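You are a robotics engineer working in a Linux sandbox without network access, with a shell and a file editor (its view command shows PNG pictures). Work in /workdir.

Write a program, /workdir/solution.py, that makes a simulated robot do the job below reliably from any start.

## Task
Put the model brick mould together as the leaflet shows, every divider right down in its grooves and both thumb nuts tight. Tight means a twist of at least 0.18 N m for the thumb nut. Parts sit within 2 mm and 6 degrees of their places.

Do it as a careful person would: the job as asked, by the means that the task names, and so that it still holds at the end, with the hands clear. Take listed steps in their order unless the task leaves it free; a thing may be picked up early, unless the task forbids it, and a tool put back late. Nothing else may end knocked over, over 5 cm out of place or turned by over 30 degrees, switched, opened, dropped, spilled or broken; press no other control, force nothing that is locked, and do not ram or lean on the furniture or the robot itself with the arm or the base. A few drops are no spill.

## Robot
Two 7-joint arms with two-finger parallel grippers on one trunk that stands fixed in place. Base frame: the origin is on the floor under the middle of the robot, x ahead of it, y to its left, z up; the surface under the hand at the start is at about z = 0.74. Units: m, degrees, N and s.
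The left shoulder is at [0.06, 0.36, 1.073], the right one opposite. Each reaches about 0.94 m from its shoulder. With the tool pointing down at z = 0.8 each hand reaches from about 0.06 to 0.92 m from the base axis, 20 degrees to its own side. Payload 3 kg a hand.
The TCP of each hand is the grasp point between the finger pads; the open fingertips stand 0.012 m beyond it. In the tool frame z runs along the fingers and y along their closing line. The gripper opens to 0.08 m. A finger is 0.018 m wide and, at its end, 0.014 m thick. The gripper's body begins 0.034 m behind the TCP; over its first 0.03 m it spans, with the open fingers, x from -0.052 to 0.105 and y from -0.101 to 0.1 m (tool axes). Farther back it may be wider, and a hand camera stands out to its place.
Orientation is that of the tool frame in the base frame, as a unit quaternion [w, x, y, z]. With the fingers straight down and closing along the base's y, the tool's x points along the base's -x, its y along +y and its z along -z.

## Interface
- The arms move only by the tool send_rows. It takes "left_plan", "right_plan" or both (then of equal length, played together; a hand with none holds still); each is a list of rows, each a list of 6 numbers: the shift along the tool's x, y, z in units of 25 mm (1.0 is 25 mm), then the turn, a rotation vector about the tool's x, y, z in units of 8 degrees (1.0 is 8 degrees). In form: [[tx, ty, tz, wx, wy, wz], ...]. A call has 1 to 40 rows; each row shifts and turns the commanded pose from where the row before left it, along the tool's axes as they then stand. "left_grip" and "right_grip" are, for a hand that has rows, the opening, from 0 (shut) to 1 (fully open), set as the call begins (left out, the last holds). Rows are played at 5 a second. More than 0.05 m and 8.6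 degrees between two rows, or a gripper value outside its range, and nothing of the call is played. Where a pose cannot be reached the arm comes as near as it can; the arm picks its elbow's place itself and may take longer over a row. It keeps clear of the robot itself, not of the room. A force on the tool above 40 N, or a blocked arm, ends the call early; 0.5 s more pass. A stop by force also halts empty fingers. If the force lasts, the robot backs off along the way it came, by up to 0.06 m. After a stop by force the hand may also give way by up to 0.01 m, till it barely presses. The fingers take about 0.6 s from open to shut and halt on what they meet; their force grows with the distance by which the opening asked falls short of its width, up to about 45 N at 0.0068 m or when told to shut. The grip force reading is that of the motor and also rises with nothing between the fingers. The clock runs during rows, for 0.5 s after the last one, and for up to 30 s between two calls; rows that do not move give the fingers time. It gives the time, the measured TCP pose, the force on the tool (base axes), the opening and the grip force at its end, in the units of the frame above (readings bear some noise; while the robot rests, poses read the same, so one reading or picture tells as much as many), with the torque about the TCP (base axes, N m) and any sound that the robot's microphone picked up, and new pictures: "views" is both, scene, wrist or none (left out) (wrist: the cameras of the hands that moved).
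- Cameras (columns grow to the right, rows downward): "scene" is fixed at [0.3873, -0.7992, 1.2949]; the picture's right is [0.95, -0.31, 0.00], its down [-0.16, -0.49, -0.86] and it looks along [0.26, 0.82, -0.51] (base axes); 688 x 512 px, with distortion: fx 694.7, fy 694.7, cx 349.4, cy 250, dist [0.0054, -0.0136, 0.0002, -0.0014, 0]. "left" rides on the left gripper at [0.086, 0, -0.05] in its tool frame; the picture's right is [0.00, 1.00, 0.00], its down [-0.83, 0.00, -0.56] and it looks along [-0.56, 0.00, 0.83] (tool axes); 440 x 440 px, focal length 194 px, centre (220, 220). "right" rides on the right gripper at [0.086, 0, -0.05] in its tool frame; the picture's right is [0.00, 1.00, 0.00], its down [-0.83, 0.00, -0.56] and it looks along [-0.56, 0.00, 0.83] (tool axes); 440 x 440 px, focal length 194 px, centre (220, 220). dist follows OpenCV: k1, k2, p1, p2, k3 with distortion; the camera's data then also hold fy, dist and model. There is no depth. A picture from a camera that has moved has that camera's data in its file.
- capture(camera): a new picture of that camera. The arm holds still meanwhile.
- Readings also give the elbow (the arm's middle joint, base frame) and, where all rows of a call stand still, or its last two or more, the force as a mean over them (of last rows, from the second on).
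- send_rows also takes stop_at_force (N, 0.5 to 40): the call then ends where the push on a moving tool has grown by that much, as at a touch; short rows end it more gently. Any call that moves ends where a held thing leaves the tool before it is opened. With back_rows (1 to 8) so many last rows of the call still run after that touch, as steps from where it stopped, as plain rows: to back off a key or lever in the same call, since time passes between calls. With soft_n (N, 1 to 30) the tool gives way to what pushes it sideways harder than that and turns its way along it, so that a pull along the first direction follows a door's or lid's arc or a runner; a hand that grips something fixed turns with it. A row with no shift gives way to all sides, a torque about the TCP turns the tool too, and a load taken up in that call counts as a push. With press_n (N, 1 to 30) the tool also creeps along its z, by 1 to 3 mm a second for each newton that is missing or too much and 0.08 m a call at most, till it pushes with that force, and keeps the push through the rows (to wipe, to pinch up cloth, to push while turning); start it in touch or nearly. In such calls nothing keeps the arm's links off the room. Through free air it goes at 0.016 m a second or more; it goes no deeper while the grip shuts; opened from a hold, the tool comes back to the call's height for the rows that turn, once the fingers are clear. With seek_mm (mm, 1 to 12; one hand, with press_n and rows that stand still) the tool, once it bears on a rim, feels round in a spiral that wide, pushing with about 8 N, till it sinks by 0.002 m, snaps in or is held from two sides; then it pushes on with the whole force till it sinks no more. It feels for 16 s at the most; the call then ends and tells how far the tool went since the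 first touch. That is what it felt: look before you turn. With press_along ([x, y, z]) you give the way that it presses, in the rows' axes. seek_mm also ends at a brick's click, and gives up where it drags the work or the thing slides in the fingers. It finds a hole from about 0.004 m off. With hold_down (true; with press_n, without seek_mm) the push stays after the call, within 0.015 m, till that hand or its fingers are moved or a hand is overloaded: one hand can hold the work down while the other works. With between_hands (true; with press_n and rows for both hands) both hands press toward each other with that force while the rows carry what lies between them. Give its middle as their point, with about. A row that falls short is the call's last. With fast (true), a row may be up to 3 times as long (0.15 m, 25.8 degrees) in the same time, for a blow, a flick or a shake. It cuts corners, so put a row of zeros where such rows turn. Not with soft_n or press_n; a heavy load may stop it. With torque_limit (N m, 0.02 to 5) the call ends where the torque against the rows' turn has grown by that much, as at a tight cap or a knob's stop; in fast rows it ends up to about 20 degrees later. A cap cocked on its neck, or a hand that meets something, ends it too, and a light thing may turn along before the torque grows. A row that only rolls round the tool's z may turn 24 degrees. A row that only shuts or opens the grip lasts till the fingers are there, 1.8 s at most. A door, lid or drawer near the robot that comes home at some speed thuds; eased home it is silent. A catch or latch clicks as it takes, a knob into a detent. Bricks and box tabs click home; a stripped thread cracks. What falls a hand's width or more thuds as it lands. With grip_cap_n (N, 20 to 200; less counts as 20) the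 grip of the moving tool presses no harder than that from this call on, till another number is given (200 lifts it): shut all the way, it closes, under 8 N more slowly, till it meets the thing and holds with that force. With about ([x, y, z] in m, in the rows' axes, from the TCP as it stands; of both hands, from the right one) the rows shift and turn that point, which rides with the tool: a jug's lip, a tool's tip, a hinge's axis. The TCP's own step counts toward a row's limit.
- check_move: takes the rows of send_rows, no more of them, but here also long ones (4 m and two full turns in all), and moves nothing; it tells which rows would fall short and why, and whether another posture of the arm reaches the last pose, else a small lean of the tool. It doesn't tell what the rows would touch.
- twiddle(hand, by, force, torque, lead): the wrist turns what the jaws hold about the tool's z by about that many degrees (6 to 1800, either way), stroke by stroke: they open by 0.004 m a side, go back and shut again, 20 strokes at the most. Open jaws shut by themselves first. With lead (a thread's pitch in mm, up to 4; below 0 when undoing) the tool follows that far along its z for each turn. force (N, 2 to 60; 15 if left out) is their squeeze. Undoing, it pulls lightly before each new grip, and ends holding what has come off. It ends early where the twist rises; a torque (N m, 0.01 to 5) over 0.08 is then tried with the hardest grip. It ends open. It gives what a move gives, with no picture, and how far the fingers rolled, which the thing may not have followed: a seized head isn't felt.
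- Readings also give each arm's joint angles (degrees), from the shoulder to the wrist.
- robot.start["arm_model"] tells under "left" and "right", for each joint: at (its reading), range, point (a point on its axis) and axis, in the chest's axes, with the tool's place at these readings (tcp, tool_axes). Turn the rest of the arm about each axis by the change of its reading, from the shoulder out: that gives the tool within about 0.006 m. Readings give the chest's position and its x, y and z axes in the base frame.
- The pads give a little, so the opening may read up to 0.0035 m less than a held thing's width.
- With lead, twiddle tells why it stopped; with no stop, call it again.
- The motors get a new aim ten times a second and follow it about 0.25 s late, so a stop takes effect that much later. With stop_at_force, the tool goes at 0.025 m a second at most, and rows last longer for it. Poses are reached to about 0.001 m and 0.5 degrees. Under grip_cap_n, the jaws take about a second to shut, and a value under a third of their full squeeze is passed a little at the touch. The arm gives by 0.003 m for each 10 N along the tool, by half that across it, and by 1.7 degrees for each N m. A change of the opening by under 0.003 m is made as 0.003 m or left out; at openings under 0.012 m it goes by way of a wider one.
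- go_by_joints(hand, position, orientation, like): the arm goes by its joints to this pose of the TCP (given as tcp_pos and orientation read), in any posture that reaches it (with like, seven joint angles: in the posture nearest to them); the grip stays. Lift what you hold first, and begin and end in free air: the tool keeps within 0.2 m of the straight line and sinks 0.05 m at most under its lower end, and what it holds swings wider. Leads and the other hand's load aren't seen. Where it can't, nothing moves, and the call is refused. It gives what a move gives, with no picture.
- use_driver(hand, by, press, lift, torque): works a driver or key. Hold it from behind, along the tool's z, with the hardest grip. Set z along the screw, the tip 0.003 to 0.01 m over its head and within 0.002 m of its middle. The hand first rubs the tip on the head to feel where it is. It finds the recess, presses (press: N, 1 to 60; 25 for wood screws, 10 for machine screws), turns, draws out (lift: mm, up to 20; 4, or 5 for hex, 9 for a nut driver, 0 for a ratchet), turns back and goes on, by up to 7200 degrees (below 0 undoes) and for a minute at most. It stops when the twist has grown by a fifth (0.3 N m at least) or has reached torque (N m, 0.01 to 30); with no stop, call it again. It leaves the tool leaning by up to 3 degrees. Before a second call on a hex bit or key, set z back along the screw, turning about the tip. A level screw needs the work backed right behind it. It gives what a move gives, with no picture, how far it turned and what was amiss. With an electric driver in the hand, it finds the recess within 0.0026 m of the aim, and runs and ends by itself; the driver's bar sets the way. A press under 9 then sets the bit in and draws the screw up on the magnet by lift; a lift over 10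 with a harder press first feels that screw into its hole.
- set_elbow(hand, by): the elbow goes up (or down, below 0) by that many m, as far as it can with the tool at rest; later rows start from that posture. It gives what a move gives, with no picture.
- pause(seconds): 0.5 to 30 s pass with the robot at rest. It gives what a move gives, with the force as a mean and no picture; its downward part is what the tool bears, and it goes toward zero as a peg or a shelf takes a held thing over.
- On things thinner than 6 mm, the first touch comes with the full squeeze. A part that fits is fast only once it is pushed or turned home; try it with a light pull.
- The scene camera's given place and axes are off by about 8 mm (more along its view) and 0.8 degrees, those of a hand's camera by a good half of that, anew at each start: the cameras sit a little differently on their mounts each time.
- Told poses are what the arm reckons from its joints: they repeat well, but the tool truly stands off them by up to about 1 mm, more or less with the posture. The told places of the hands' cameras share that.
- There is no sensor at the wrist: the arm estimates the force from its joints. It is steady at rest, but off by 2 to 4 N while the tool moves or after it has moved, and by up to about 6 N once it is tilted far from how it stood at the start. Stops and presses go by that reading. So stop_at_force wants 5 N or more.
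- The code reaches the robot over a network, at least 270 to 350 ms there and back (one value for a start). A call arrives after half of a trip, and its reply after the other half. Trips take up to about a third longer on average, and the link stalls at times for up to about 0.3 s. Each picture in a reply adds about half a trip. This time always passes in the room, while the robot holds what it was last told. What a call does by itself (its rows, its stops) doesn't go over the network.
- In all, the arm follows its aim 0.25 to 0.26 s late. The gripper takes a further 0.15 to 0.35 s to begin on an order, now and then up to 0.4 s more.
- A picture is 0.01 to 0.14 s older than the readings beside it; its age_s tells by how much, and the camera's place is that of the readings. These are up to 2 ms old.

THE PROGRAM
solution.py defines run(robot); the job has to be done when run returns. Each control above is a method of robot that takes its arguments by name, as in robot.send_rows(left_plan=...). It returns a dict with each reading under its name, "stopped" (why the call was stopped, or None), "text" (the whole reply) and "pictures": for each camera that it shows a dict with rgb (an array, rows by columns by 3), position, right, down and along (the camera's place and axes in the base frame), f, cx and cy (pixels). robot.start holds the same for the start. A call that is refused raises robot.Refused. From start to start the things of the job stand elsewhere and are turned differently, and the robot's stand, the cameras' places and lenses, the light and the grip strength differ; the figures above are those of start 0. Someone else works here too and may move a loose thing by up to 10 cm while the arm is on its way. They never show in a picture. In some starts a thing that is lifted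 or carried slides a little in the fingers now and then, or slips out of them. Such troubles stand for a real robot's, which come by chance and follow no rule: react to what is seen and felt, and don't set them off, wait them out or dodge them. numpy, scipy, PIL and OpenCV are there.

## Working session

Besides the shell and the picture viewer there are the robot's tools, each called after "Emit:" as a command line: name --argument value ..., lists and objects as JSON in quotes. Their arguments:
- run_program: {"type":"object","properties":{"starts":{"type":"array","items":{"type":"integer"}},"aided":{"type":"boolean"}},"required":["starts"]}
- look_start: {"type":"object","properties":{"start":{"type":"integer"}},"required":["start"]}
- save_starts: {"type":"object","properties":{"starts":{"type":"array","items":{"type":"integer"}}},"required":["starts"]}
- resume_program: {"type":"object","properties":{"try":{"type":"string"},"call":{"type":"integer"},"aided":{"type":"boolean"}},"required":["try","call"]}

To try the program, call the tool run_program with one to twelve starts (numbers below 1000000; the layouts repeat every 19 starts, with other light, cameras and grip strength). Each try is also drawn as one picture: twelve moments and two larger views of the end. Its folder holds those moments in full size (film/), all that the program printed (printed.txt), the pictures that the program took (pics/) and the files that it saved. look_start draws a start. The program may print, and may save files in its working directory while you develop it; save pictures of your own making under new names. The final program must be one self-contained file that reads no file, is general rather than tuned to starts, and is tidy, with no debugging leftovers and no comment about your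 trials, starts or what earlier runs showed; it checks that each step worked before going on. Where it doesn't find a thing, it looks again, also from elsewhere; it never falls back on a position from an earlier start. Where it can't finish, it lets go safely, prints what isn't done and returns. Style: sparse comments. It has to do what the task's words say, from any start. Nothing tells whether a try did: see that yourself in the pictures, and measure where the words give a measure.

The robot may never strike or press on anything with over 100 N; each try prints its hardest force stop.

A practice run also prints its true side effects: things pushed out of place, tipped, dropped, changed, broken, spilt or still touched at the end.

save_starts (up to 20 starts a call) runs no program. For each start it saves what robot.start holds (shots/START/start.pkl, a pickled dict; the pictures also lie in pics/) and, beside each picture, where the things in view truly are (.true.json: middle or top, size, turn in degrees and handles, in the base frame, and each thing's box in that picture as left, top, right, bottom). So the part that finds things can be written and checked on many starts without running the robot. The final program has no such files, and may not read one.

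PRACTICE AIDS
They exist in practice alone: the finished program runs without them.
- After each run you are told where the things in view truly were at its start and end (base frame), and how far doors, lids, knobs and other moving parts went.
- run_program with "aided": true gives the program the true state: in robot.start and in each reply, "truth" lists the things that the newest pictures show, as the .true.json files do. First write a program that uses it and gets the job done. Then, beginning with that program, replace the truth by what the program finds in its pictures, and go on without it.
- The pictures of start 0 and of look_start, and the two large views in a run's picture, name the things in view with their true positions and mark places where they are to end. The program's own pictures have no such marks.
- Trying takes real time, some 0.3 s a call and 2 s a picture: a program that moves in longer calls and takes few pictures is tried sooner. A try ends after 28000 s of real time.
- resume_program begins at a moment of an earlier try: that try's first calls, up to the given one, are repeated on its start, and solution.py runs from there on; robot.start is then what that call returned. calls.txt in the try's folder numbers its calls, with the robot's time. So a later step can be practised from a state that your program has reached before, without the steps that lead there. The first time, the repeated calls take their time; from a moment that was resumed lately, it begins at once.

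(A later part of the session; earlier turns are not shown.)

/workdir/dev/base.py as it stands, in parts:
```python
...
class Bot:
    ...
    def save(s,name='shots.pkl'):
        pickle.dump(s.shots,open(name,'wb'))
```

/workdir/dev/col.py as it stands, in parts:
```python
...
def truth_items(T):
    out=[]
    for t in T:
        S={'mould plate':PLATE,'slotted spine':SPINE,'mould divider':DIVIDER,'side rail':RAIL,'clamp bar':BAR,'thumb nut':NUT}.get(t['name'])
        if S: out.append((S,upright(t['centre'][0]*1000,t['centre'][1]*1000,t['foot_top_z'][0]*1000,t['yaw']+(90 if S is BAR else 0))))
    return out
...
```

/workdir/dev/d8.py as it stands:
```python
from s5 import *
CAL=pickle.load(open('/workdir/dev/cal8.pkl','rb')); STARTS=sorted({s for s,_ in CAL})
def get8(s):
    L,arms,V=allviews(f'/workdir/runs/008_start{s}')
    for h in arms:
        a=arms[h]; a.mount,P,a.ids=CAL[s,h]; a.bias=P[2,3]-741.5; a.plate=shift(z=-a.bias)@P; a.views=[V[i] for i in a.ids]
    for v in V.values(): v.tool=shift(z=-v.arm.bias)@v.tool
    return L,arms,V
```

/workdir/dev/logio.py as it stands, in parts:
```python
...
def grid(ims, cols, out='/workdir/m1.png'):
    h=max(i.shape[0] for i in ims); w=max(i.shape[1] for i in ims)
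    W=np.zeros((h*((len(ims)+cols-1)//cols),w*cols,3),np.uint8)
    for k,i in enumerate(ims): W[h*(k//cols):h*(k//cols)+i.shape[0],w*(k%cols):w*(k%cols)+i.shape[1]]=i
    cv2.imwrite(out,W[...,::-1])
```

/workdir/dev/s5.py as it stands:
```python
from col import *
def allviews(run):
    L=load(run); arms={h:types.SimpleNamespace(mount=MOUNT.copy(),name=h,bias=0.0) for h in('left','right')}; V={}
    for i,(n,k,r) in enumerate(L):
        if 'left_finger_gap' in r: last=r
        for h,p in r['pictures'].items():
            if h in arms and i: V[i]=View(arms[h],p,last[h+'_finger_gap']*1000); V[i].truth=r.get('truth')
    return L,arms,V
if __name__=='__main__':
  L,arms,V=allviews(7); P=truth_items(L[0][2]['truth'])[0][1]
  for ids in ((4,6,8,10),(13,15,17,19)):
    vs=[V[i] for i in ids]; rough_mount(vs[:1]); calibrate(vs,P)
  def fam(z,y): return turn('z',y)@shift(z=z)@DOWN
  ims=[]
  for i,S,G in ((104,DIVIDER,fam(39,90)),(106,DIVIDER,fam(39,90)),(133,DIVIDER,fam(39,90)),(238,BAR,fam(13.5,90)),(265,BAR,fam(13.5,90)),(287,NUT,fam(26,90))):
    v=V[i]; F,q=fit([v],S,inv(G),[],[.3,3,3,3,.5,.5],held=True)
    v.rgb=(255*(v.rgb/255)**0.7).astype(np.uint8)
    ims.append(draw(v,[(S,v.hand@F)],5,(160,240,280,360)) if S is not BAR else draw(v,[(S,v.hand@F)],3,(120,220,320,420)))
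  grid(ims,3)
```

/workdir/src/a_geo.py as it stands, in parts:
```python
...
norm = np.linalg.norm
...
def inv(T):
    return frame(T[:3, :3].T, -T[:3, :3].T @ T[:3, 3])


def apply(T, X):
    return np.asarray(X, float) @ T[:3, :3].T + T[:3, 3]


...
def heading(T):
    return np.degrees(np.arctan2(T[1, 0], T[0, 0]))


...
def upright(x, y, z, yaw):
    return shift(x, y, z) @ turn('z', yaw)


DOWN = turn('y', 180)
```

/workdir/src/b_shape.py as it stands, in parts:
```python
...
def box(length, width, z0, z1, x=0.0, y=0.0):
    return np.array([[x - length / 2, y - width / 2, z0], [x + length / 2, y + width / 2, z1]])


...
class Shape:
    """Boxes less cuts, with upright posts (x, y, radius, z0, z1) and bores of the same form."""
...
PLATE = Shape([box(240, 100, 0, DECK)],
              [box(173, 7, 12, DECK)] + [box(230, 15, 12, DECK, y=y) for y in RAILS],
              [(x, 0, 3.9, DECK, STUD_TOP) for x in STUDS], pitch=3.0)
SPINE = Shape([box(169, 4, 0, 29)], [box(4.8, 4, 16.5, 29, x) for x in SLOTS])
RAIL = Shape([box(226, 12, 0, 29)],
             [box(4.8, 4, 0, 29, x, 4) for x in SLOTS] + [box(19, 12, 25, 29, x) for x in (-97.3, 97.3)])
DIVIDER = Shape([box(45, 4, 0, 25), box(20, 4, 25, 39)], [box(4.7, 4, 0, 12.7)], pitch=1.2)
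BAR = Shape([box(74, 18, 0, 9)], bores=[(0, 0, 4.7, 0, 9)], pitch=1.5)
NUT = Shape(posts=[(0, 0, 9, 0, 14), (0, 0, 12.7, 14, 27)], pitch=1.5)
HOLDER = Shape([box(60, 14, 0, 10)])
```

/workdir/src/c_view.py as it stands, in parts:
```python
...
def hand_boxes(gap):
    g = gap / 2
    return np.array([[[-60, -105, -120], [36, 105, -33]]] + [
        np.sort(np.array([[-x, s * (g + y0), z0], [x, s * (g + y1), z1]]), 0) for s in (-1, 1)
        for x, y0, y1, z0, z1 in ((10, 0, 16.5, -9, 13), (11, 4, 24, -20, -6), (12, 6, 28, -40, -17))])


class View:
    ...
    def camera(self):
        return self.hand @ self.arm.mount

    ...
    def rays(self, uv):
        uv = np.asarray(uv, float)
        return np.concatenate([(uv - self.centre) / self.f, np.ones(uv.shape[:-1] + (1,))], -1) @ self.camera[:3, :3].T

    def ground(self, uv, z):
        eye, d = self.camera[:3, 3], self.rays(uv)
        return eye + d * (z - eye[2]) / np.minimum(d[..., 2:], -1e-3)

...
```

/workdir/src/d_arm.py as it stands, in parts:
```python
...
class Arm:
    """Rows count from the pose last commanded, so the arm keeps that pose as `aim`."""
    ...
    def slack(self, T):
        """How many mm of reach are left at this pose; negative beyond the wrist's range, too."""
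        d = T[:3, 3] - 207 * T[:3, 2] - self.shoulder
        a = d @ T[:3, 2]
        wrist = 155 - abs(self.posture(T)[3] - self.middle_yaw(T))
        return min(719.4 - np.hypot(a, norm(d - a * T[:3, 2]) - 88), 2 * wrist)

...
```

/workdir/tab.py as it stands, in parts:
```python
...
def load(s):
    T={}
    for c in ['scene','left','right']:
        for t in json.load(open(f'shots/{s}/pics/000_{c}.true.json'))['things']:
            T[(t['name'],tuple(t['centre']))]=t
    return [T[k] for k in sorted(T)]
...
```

View /workdir/m1.png

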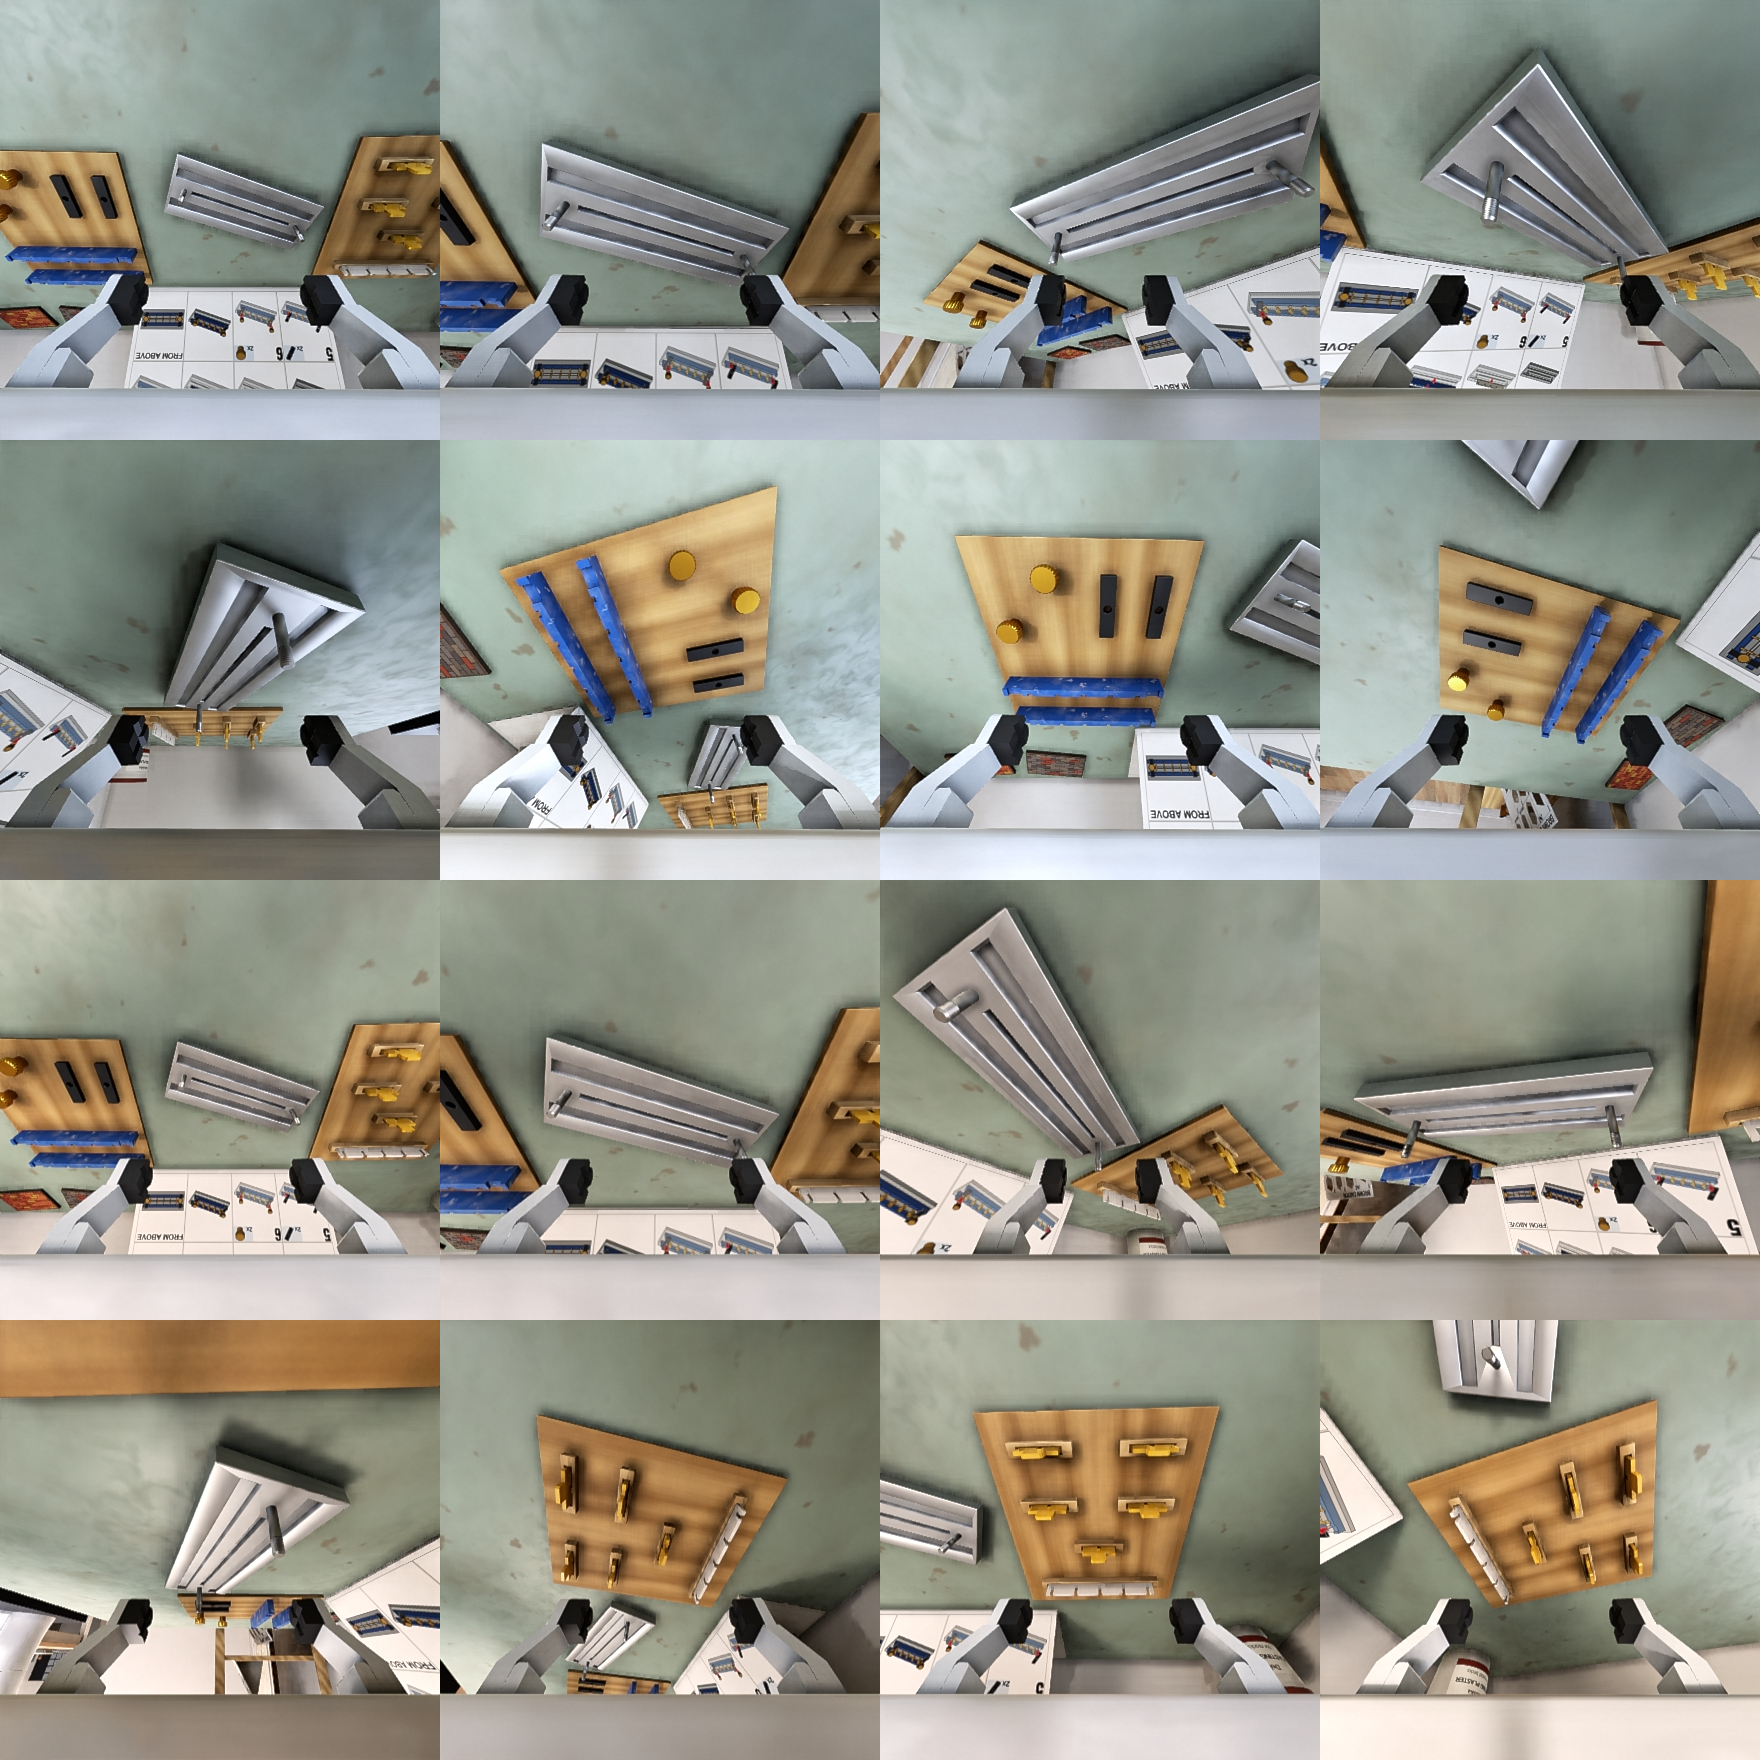

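```bash
cd /workdir; export OMP_NUM_THREADS=1 OPENBLAS_NUM_THREADS=1; ls shots | tr '\n' ' '; ls shots/3 shots/3/pics; cat tab.py | head -30; cat > dev/t2.py <<'E'
from col import *
import json
class Rb: pass
def arm(n):
    a=Arm.__new__(Arm); a.name=n; a.side=1 if n=='left' else -1; a.shoulder=np.array([60.,360*a.side,1073]); return a
Lf,Rt=arm('left'),arm('right')
def sl(a,p): return a.slack(upright(*p,0)@DOWN)
for s in range(19):
    T={}
    for f in glob.glob(f'/workdir/shots/{s}/pics/*.true.json'):
        j=json.load(open(f)); j=j if isinstance(j,list) else j.get('things',j)
        for t in j: T[t['name'],tuple(t['centre'])]=t
    it=truth_items(T.values()); P=[p for S,p in it if S is PLATE]
    B={t['name'][0]:t for t in T.values() if 'board' in t['name']}
    if not P: print(s,'no plate'); continue
    P=P[0]; f=lambda a,pts:' '.join('%4d'%sl(a,apply(P,p)) for p in pts)
    c,d=[upright(B[k]['centre'][0]*1000,B[k]['centre'][1]*1000,740,B[k]['yaw']) if k in B else np.eye(4) for k in 'cd']
    print('%2d'%s,'P %3d %4d %4d'%(*P[:2,3],heading(P)),'c %3d %4d %4d d %3d %4d %4d'%(*c[:2,3],heading(c),*d[:2,3],heading(d)),'| L div',f(Lf,[(76,0,55),(-76,0,55)]),'stud',f(Lf,[(98,0,72),(-98,0,72)]),'R mid',f(Rt,[(0,25,42)]),'stud',f(Rt,[(98,0,72),(-98,0,72)]),'| spine %d rail %d'%(sl(Lf,apply(d,(0,95,36))),sl(Rt,apply(c,(0,105,38)))),set(t['name'] for t in T.values())-{'mould plate','slotted spine','mould divider','side rail','clamp bar','thumb nut','divider parts board','clamp parts board'} or '')
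E
python3 dev/t2.py
```

```text
0 1 10 11 12 13 14 15 16 17 18 2 3 4 5 6 7 8 9 shots/3:
pics
start.pkl

shots/3/pics:
000_left.json
000_left.png
000_left.true.json
000_right.json
000_right.png
000_right.true.json
000_scene.json
000_scene.png
000_scene.true.json
import json,pickle,numpy as np,sys
def load(s):
    T={}
    for c in ['scene','left','right']:
        for t in json.load(open(f'shots/{s}/pics/000_{c}.true.json'))['things']:
            T[(t['name'],tuple(t['centre']))]=t
    return [T[k] for k in sorted(T)]
if __name__=='__main__':
  for s in range(19):
    T=load(s)
    g=lambda n:[t for t in T if t['name']==n]
    o=f'{s}: '
    for n in ['mould plate','clamp parts board','divider parts board']:
        for t in g(n): o+=f"{n[:5]} {t['centre'][:2]} {t['yaw']} z{t['foot_top_z'][0]}| "
    print(o,len(T))
    o='     '
    for n,b in [('side rail','clamp parts board'),('clamp bar','clamp parts board'),('thumb nut','clamp parts board'),('mould divider','divider parts board'),('slotted spine','divider parts board')]:
        if not g(b): o+=str([t['centre'] for t in g(n)]); continue
        B=g(b)[0];a=np.radians(B['yaw']);R=np.array([[np.cos(a),np.sin(a)],[-np.sin(a),np.cos(a)]])
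        o+=n[-4:]+':'
        for t in g(n):
            p=R@(np.array(t['centre'][:2])-B['centre'][:2])*1000
            o+=f"({p[0]:.0f},{p[1]:.0f}" + (f",y{t['yaw']-B['yaw']:.0f},t{t['tilt']}" if t['yaw']!=B['yaw'] or t['tilt'] else '')+')'
    print(o)
 0 P 695   23 -115 c 709 -263  -92 d 681  318  -98 | L div   76   84 stud   74   84 R mid   46 stud  142  -19 | spine 83 rail 41 
 1 P 722  -24  -97 c 763 -317  -91 d 736  265  -94 | L div    5   64 stud   -3   72 R mid   38 stud  112    4 | spine 24 rail -6 
 2 P 661    5  -78 c 708 -278  -89 d 680  293  -89 | L div   52  153 stud   37  168 R mid   75 stud  127   63 | spine 83 rail 44 
 3 P 660   75 -109 c 715 -236  -91 d 695  358  -89 | L div  127  141 stud  124  142 R mid   46 stud  142  -18 | spine 71 rail 32 
 4 P 679   65  -89 c 709 -210  -86 d 685  335  -92 | L div   81  146 stud   71  155 R mid   30 stud  104   -4 | spine 80 rail 31 
 5 P 670  -28 -100 c 710 -320  -89 d 714  262  -88 | L div   48  105 stud   39  113 R mid   87 stud  166   45 | spine 46 rail 45 
 6 P 670   72  -70 c 710 -220  -89 d 700  346  -89 | L div   72  179 stud   57  182 R mid   30 stud   77   26 | spine 66 rail 33 
 7 P 666  -28  -77 c 715 -335  -91 d 678  263  -92 | L div   28  135 stud   12  151 R mid   86 stud  133   81 | spine 80 rail 41 
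 8 P 715   51  -97 c 760 -220  -89 d 729  344  -89 | L div   52   99 stud   44  105 R mid    9 stud   89  -33 | spine 37 rail -14 
 9 P 689  100 -100 c 714 -169  -89 d 699  395  -92 | L div  102  134 stud   96  138 R mid    5 stud   93  -47 | spine 66 rail 19 
10 P 678  101 -101 c 708 -178  -85 d 692  393  -98 | L div  113  144 stud  108  147 R mid   14 stud  103  -40 | spine 74 rail 25 
11 P 726  104  -92 c 763 -178  -91 d 751  401  -92 | L div   61  110 stud   54  117 R mid  -29 stud   48  -68 | spine 14 rail -25 
12 P 669   84  -92 c 707 -202  -86 d 708  354  -88 | L div  102  159 stud   93  166 R mid   28 stud  107  -12 | spine 58 rail 32 
13 P 726  126  -92 c 760 -181  -88 d   0    0    0 | L div   72  114 stud   65  120 R mid  -41 stud   38  -83 | spine -130 rail -23 
14 P 656   68 -113 c 710 -220  -89 d 692  361  -92 | L div  131  139 stud  128  139 R mid   55 stud  152  -13 | spine 74 rail 33 
15 P 663   55  -78 c 712 -222  -91 d 715  365  -91 | L div   77  171 stud   64  180 R mid   46 stud  104   30 | spine 51 rail 32 
16 P 674  108  -75 c 710 -170  -89 d 707  403  -95 | L div   91  182 stud   77  190 R mid    7 stud   64   -8 | spine 58 rail 23 
17 P 691  -29 -122 c 715 -320  -89 d 698  249  -87 | L div   58   57 stud   58   56 R mid   76 stud  173    6 | spine 60 rail 40 {'mould leaflet'}
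18 P 672  149  -92 c 710 -120  -89 d 680  444  -89 | L div  130  172 stud  123  177 R mid  -11 stud   72  -59 | spine 81 rail 9 
```

```bash
cd /workdir; grep -H -A1 "DROP" runs/008_*/dbg.txt | cut -c1-260; grep -H "side rail" runs/008_*/dbg.txt | cut -c1-170
```

```text
runs/008_start14/dbg.txt:slotted spine DROP? up stopped in row 4 (left hand): the held thing left the tool; the comman [-0.6 -0.6 77.4] 0.0
runs/008_start14/dbg.txt-   lies {'name': 'slotted spine', 'centre': [0.786, 0.355, 0.764], 'size': [0.169, 0.004, 0.029], 'yaw': -93.0, 'tilt': 0, 'foot_top_z': [0.75, 0.779]}
--
runs/008_start15/dbg.txt:side rail DROP? up stopped in row 5 (right hand): the held thing left the tool; the comma [ 0.9 -0.9 86. ] 0.0
runs/008_start15/dbg.txt-   lies {'name': 'side rail', 'centre': [0.836, -0.227, 0.754], 'size': [0.226, 0.012, 0.029], 'yaw': -91.0, 'tilt': 90, 'foot_top_z': [0.748, 0.76]}
--
runs/008_start15/dbg.txt:clamp bar DROP? carry stopped in row 6 (right hand): the held thing left the tool; the comma [ -5.7 146.1 103.4] 0.0
runs/008_start15/dbg.txt-   lies {'name': 'clamp bar', 'centre': [0.635, 0.021, 0.762], 'size': [0.018, 0.074, 0.009], 'yaw': -86.0, 'tilt': 0, 'foot_top_z': [0.758, 0.767]}
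--
runs/008_start16/dbg.txt:side rail DROP? up stopped in row 3 (right hand): the held thing left the tool; the comma [ 1.6  1.4 66.3] 0.0
runs/008_start16/dbg.txt-   lies {'name': 'side rail', 'centre': [0.838, -0.17, 0.754], 'size': [0.226, 0.012, 0.029], 'yaw': -90.0, 'tilt': 90, 'foot_top_z': [0.748, 0.76]}
runs/008_start0/dbg.txt:side rail gap 11.5 [ 0.2  0.1 -0.2] 1 11.5 [0.  0.3 0.4] 1 11.5
runs/008_start0/dbg.txt:side rail gap 11.7 [ 0.1 -3.  -0.2] 11 11.700000000000001 [ 0.5 -2.7  3.9] 1 11.5
runs/008_start10/dbg.txt:side rail gap 11.6 [-0.8  0.   0.6] 0 11.6 [-0.6  0.2 -0.1] 0 11.6
runs/008_start10/dbg.txt:side rail gap 11.9 [-0.3 -3.2 -1. ] 10 11.9 [ 0.4 -2.7 -1.1] 1 11.9
runs/008_start12/dbg.txt:side rail gap 11.7 [ 0.2 -0.6 -0.5] 0 11.700000000000001 [-0.2 -0.3  0.1] 0 11.700000000000001
runs/008_start12/dbg.txt:side rail gap 11.7 [-0.  -3.   0.3] 9 11.700000000000001 [-0.2 -2.4  0.8] 1 11.700000000000001
runs/008_start14/dbg.txt:side rail gap 11.6 [-1.  -0.7 -0. ] 0 11.6 [-0.7 -0.5 -0.1] 0 11.6
runs/008_start14/dbg.txt:side rail gap 11.6 [-1.1 -2.6 -0.2] 10 11.6 [-0.6 -3.4 -0.1] 0 11.6
runs/008_start15/dbg.txt:side rail gap 11.8 [ 0.1 -0.9 -0.8] 0 11.799999999999999 [ 0.6  0.2 -0.6] 0 11.799999999999999
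runs/008_start15/dbg.txt:side rail DROP? up stopped in row 5 (right hand): the held thing left the tool; the comma [ 0.9 -0.9 86. ] 0.0
runs/008_start15/dbg.txt:   lies {'name': 'side rail', 'centre': [0.836, -0.227, 0.754], 'size': [0.226, 0.012, 0.029], 'yaw': -91.0, 'tilt': 90, 'foot_top_z': [0.748, 0.
runs/008_start16/dbg.txt:side rail gap 11.5 [-0.2 -0.7 -0.6] 0 11.5 [-0.2 -0.5  0.3] 0 11.5
runs/008_start16/dbg.txt:side rail DROP? up stopped in row 3 (right hand): the held thing left the tool; the comma [ 1.6  1.4 66.3] 0.0
runs/008_start16/dbg.txt:   lies {'name': 'side rail', 'centre': [0.838, -0.17, 0.754], 'size': [0.226, 0.012, 0.029], 'yaw': -90.0, 'tilt': 90, 'foot_top_z': [0.748, 0.7
runs/008_start18/dbg.txt:side rail gap 11.8 [0.3 0.9 0. ] 0 11.799999999999999 [0.5 1.3 0. ] 0 11.799999999999999
runs/008_start18/dbg.txt:side rail gap 11.8 [-0.5 -1.6 -1.4] 10 11.799999999999999 [-0.3 -1.5 -1.2] 0 11.799999999999999
runs/008_start3/dbg.txt:side rail gap 11.7 [-0.7 -0.6  0.4] 0 11.700000000000001 [-0.5 -0.2  0.9] 0 11.700000000000001
runs/008_start3/dbg.txt:side rail gap 11.7 [-0.6 -3.8  1.2] 11 11.700000000000001 [-0.6 -3.   0.7] 1 11.700000000000001
runs/008_start5/dbg.txt:side rail gap 11.8 [-0.5  0.6  0. ] 0 11.799999999999999 [-0.9  0.7  0.6] 0 11.799999999999999
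runs/008_start5/dbg.txt:side rail gap 11.4 [-0.1 -1.6  0.3] 8 11.799999999999999 [-0.9 -1.3  0.1] 2 11.799999999999999
runs/008_start6/dbg.txt:side rail gap 11.5 [-0.2  2.   0.6] 1 11.5 [1.  1.7 0.5] 1 11.5
runs/008_start6/dbg.txt:side rail gap 11.8 [ 0.7 -1.1  0.4] 8 11.799999999999999 [ 1.1 -0.7  0.7] 1 11.799999999999999
runs/008_start7/dbg.txt:side rail gap 11.5 [-0.6  1.   0.4] 0 11.5 [-0.5  0.7  0.5] 0 11.5
runs/008_start7/dbg.txt:side rail gap 11.7 [-0.5 -2.1 -0.9] 10 11.700000000000001 [-0.5 -2.  -0.8] 0 11.700000000000001
runs/008_start9/dbg.txt:side rail gap 11.8 [ 0.1  0.4 -0.9] 0 11.799999999999999 [-0.1  0.5  0.1] 1 11.799999999999999
runs/008_start9/dbg.txt:side rail gap 11.8 [-0.  -2.1 -0.5] 9 11.799999999999999 [-0.5 -2.3 -0.4] 1 11.799999999999999
```

```bash
cd /workdir; export OMP_NUM_THREADS=1 OPENBLAS_NUM_THREADS=1; cat > dev/t3.py <<'E'
from d8 import *
def ramp(x,a,b): return np.clip((x-a)/(b-a),0,1)
def chroma(v):
    l=np.log(v.smooth+6); return l[...,0]-l[...,1],l[...,2]-l[...,1],l[...,1]
def tints(v,white):
    u,w,L=chroma(v); u=u-white[0]; w=w-white[1]; L=L-np.median(L[:270])
    gold=np.maximum(ramp(-w-1.1*u,.12,.32),ramp(-w,.68,.9))
    blue=ramp(w-.5*u,.2,.38)
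    black=ramp(-L,.6,1.1)*ramp(np.hypot(u-.07,w-.11),.35,.22)
    grey=ramp(u+w,.02,.1)*ramp(abs(w-.08),.3,.2)*ramp(u,.3,.2)*(1-black)*(1-blue)
    wood=ramp(u-w,.25,.45)*(1-gold)
    return dict(gold=gold,blue=blue,black=black,grey=grey,wood=wood)
ims=[]
for s,h,k in ((0,'left',6),(5,'right',6),(7,'left',5),(10,'right',0),(12,'left',7),(15,'right',5),(16,'left',2),(18,'right',7)):
    L,arms,V=get8(s); a=arms[h]; u,w,_=chroma(a.views[0]); white=np.median(u[:120]),np.median(w[:120])
    v=a.views[k]; t=tints(v,white)
    col=dict(gold=(255,220,0),blue=(0,60,255),black=(255,0,255),grey=(255,255,255),wood=(110,50,0))
    ims+=[v.rgb[:390],np.clip(sum(t[k][...,None]*np.array(c) for k,c in col.items()),0,255).astype(np.uint8)[:390]]
grid(ims,4)
E
python3 dev/t3.py
```

```text
(no output)
```

View /workdir/m1.png

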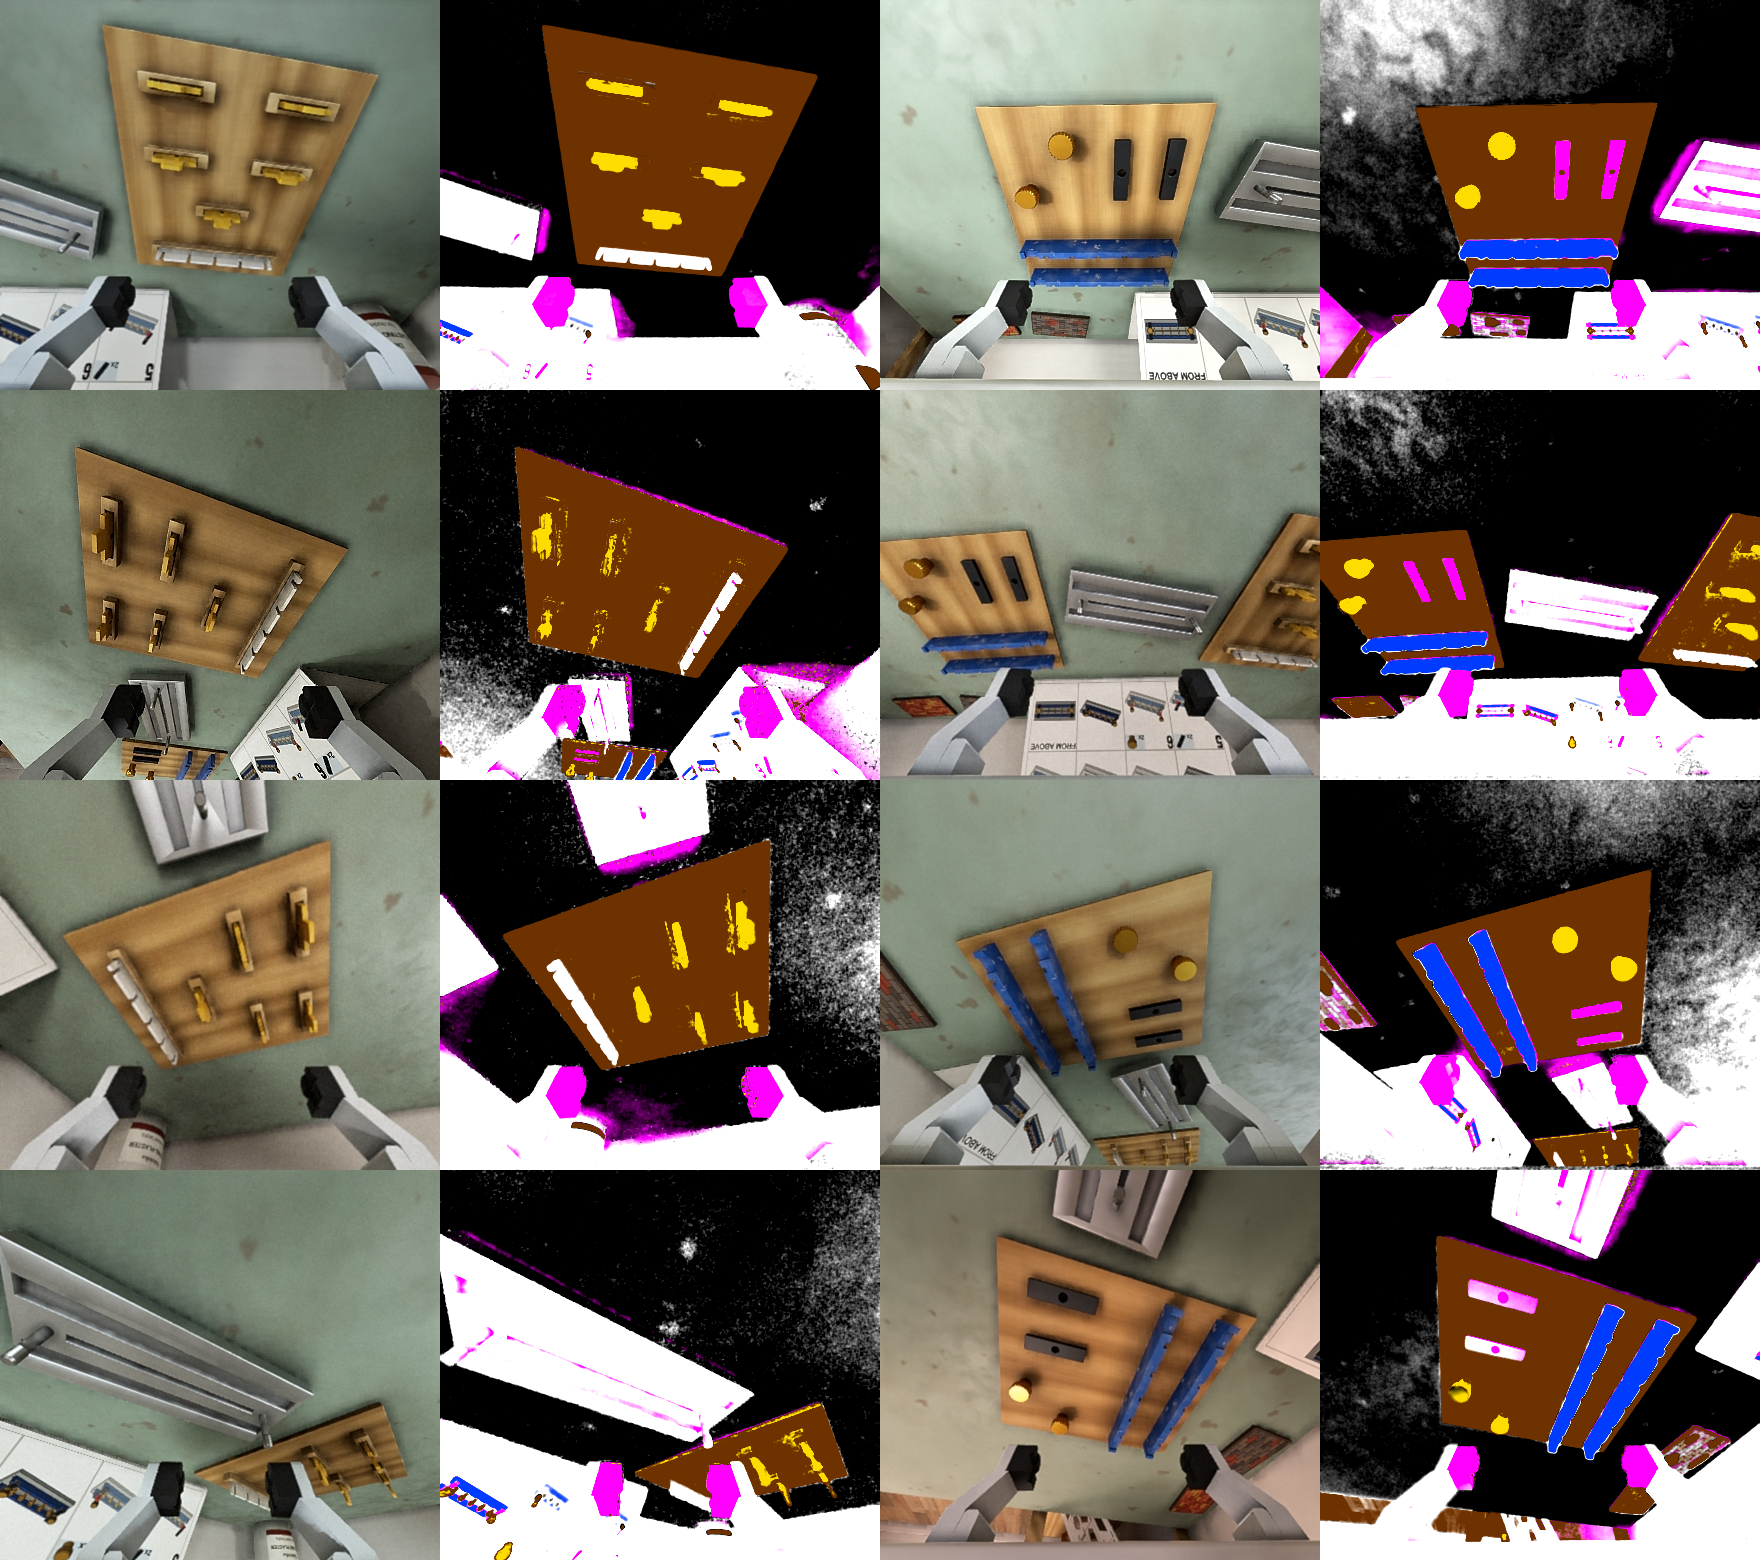

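```bash
cd /workdir; export OMP_NUM_THREADS=1 OPENBLAS_NUM_THREADS=1; cat > dev/t4.py <<'E'
from d8 import *
SPH=Shape([box(184,14,0,10)]); BOARD=Shape([box(290,250,0,8)],pitch=8)
def labels(v,T):
    uv=np.stack(np.meshgrid(np.arange(0,440,2),np.arange(0,390,2)),-1).reshape(-1,2); eye=v.camera[:3,3]; d=v.rays(uv); d/=norm(d,axis=1,keepdims=True)
    g=v.ground(uv,741); best=np.where((g[:,0]>380)&(g[:,0]<860)&(abs(g[:,1])<520),norm(g-eye,axis=1),1e9); lab=np.where(best<1e8,1,0)
    it=[(S.boxes,P,{PLATE:3,SPINE:4,DIVIDER:5,RAIL:6,BAR:7,NUT:8}[S]) for S,P in truth_items(T)]
    it+=[((HOLDER if S is DIVIDER else SPH).boxes,P,2) for S,P in truth_items(T) if S in(DIVIDER,SPINE)]
    it+=[(np.array([box(250,290,0,8)]),upright(t['centre'][0]*1000,t['centre'][1]*1000,740,t['yaw']),2) for t in T if 'board' in t['name']]
    it+=[(hand_boxes(v.gap),v.hand,0)]
    for B,P,k in it:
        e=apply(inv(P),eye); dd=d@P[:3,:3]; dd[abs(dd)<1e-9]=1e-9
        t0,t1=((B[None,:,j]-e)/dd[:,None] for j in(0,1)); n,f=np.minimum(t0,t1).max(2),np.maximum(t0,t1).min(2)
        t=np.where((n<f)&(f>0),n,1e9).min(1); w=t<best; best[w]=t[w]; lab[w]=k
    lab=lab.reshape(195,220).astype(np.uint8); k=np.ones((3,3),np.uint8)
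    return np.where(cv2.erode(lab,k)==cv2.dilate(lab,k),lab,0)
D=[]
for s in STARTS:
    L,arms,V=get8(s)
    for h,a in arms.items():
        tab_=np.median(a.views[0].smooth[:120].reshape(-1,3),0)
        for k,v in enumerate(a.views):
            lab=labels(v,L[0][2]['truth']); im=cv2.GaussianBlur(v.rgb.astype(np.float32),(0,0),1.0)[:390:2,::2]; med=np.median(im[:135,:,1])
            for c in range(1,9):
                px=im[lab==c]
                if len(px)>5: px=px[np.random.randint(len(px),size=100)]; D.append(np.c_[px,np.tile([*tab_,med,c,s,k],(100,1))])
D=np.concatenate(D); np.save('/tmp/lab.npy',D); print(D.shape)
E
python3 dev/t4.py; cat > dev/t5.py <<'E'
import numpy as np
from scipy.optimize import minimize
np.set_printoptions(precision=2,suppress=True,linewidth=200)
D=np.load('/tmp/lab.npy'); c=D[:,7]; names='- table wood plate spine divider rail bar nut'.split()
for off in (1,4,10):
    l=np.log(D[:,:3]+off); t=np.log(D[:,3:6]+off); u=l[:,0]-l[:,1]-t[:,0]+t[:,1]; w=l[:,2]-l[:,1]-t[:,2]+t[:,1]; L=l[:,1]-np.log(D[:,6]+off)
    if off==4:
        for k in range(1,9): print('%8s'%names[k],*[np.percentile(x[c==k],[1,10,50,90,99]) for x in (u,w,L)])
    def sep(pos,neg,F):
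        p,n=np.isin(c,pos),np.isin(c,neg); X=np.c_[np.array(F).T,np.ones(len(c))]
        r=minimize(lambda b:np.logaddexp(0,-X[p]@b).mean()+np.logaddexp(0,X[n]@b).mean(),np.zeros(X.shape[1]))
        print(off,pos,neg,r.x,'miss %.3f false %.3f'%((X[p]@r.x<0).mean(),(X[n]@r.x>0).mean()))
    sep([5,8],[2],[u,w]); sep([5,8],[2],[u,w,L]); sep([3,4],[1],[u,w]); sep([3,4],[1],[u,w,L]); sep([7],[1,3],[L]); sep([7],[1,3],[u,w,L]); sep([6],[1,3,7],[u,w])
E
python3 dev/t5.py
```

```text
(114800, 10)
1 [5, 8] [2] [-23.87 -16.17  -1.82] miss 0.039 false 0.020
1 [5, 8] [2] [-10.8  -22.47   7.15  -8.42] miss 0.030 false 0.005
1 [3, 4] [1] [62.93 15.14 -3.78] miss 0.047 false 0.010
1 [3, 4] [1] [74.49 60.65 -9.24 -5.53] miss 0.025 false 0.019
1 [7] [1, 3] [-6.53 -4.89] miss 0.051 false 0.043
1 [7] [1, 3] [ 41.39  27.33  -7.36 -11.93] miss 0.027 false 0.024
1 [6] [1, 3, 7] [-6.02 37.42 -9.07] miss 0.004 false 0.000
   table [-0.03 -0.02  0.    0.03  0.05] [-0.07 -0.04 -0.    0.04  0.08] [-0.84 -0.23  0.06  0.25  0.43]
    wood [0.25 0.3  0.36 0.43 0.55] [-0.83 -0.53 -0.4  -0.31 -0.24] [-1.69 -0.71 -0.18  0.09  0.23]
   plate [-0.03  0.06  0.1   0.13  0.15] [-0.08  0.04  0.08  0.13  0.16] [-1.13 -0.63 -0.08  0.31  0.57]
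   spine [0.1  0.11 0.13 0.16 0.17] [-0.02  0.    0.03  0.05  0.07] [-0.46 -0.14  0.16  0.37  0.51]
 divider [0.25 0.32 0.42 0.58 0.71] [-1.82 -1.54 -1.15 -0.83 -0.46] [-1.4  -0.82 -0.17  0.15  0.34]
    rail [-0.9  -0.66 -0.36 -0.12  0.05] [0.34 0.52 0.68 0.83 0.9 ] [-1.61 -1.26 -0.85 -0.36 -0.09]
     bar [0.05 0.08 0.14 0.36 0.52] [-0.41 -0.15  0.09  0.15  0.19] [-3.06 -2.72 -1.54 -0.97 -0.41]
     nut [0.06 0.28 0.46 0.75 1.03] [-1.86 -1.62 -1.24 -0.7  -0.16] [-1.94 -1.25 -0.46  0.08  0.67]
4 [5, 8] [2] [-17.93 -17.36  -4.14] miss 0.046 false 0.018
4 [5, 8] [2] [ -5.62 -22.42   5.49  -9.81] miss 0.038 false 0.004
4 [3, 4] [1] [64.49 16.94 -3.85] miss 0.047 false 0.010
4 [3, 4] [1] [75.87 62.58 -9.05 -5.61] miss 0.025 false 0.018
4 [7] [1, 3] [-6.86 -4.95] miss 0.051 false 0.043
4 [7] [1, 3] [ 55.88  37.46  -7.63 -14.26] miss 0.027 false 0.023
4 [6] [1, 3, 7] [  0.27  43.78 -10.46] miss 0.003 false 0.000
10 [5, 8] [2] [-11.62 -19.84  -6.74] miss 0.052 false 0.011
10 [5, 8] [2] [ -3.19 -21.59   2.9   -9.72] miss 0.048 false 0.002
10 [3, 4] [1] [67.62 20.55 -3.97] miss 0.046 false 0.011
10 [3, 4] [1] [78.8  66.15 -8.73 -5.76] miss 0.025 false 0.018
10 [7] [1, 3] [-7.52 -5.05] miss 0.050 false 0.044
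10 [7] [1, 3] [ 68.52  47.41  -8.27 -16.11] miss 0.025 false 0.023
10 [6] [1, 3, 7] [  8.18  53.04 -12.16] miss 0.003 false 0.000
```

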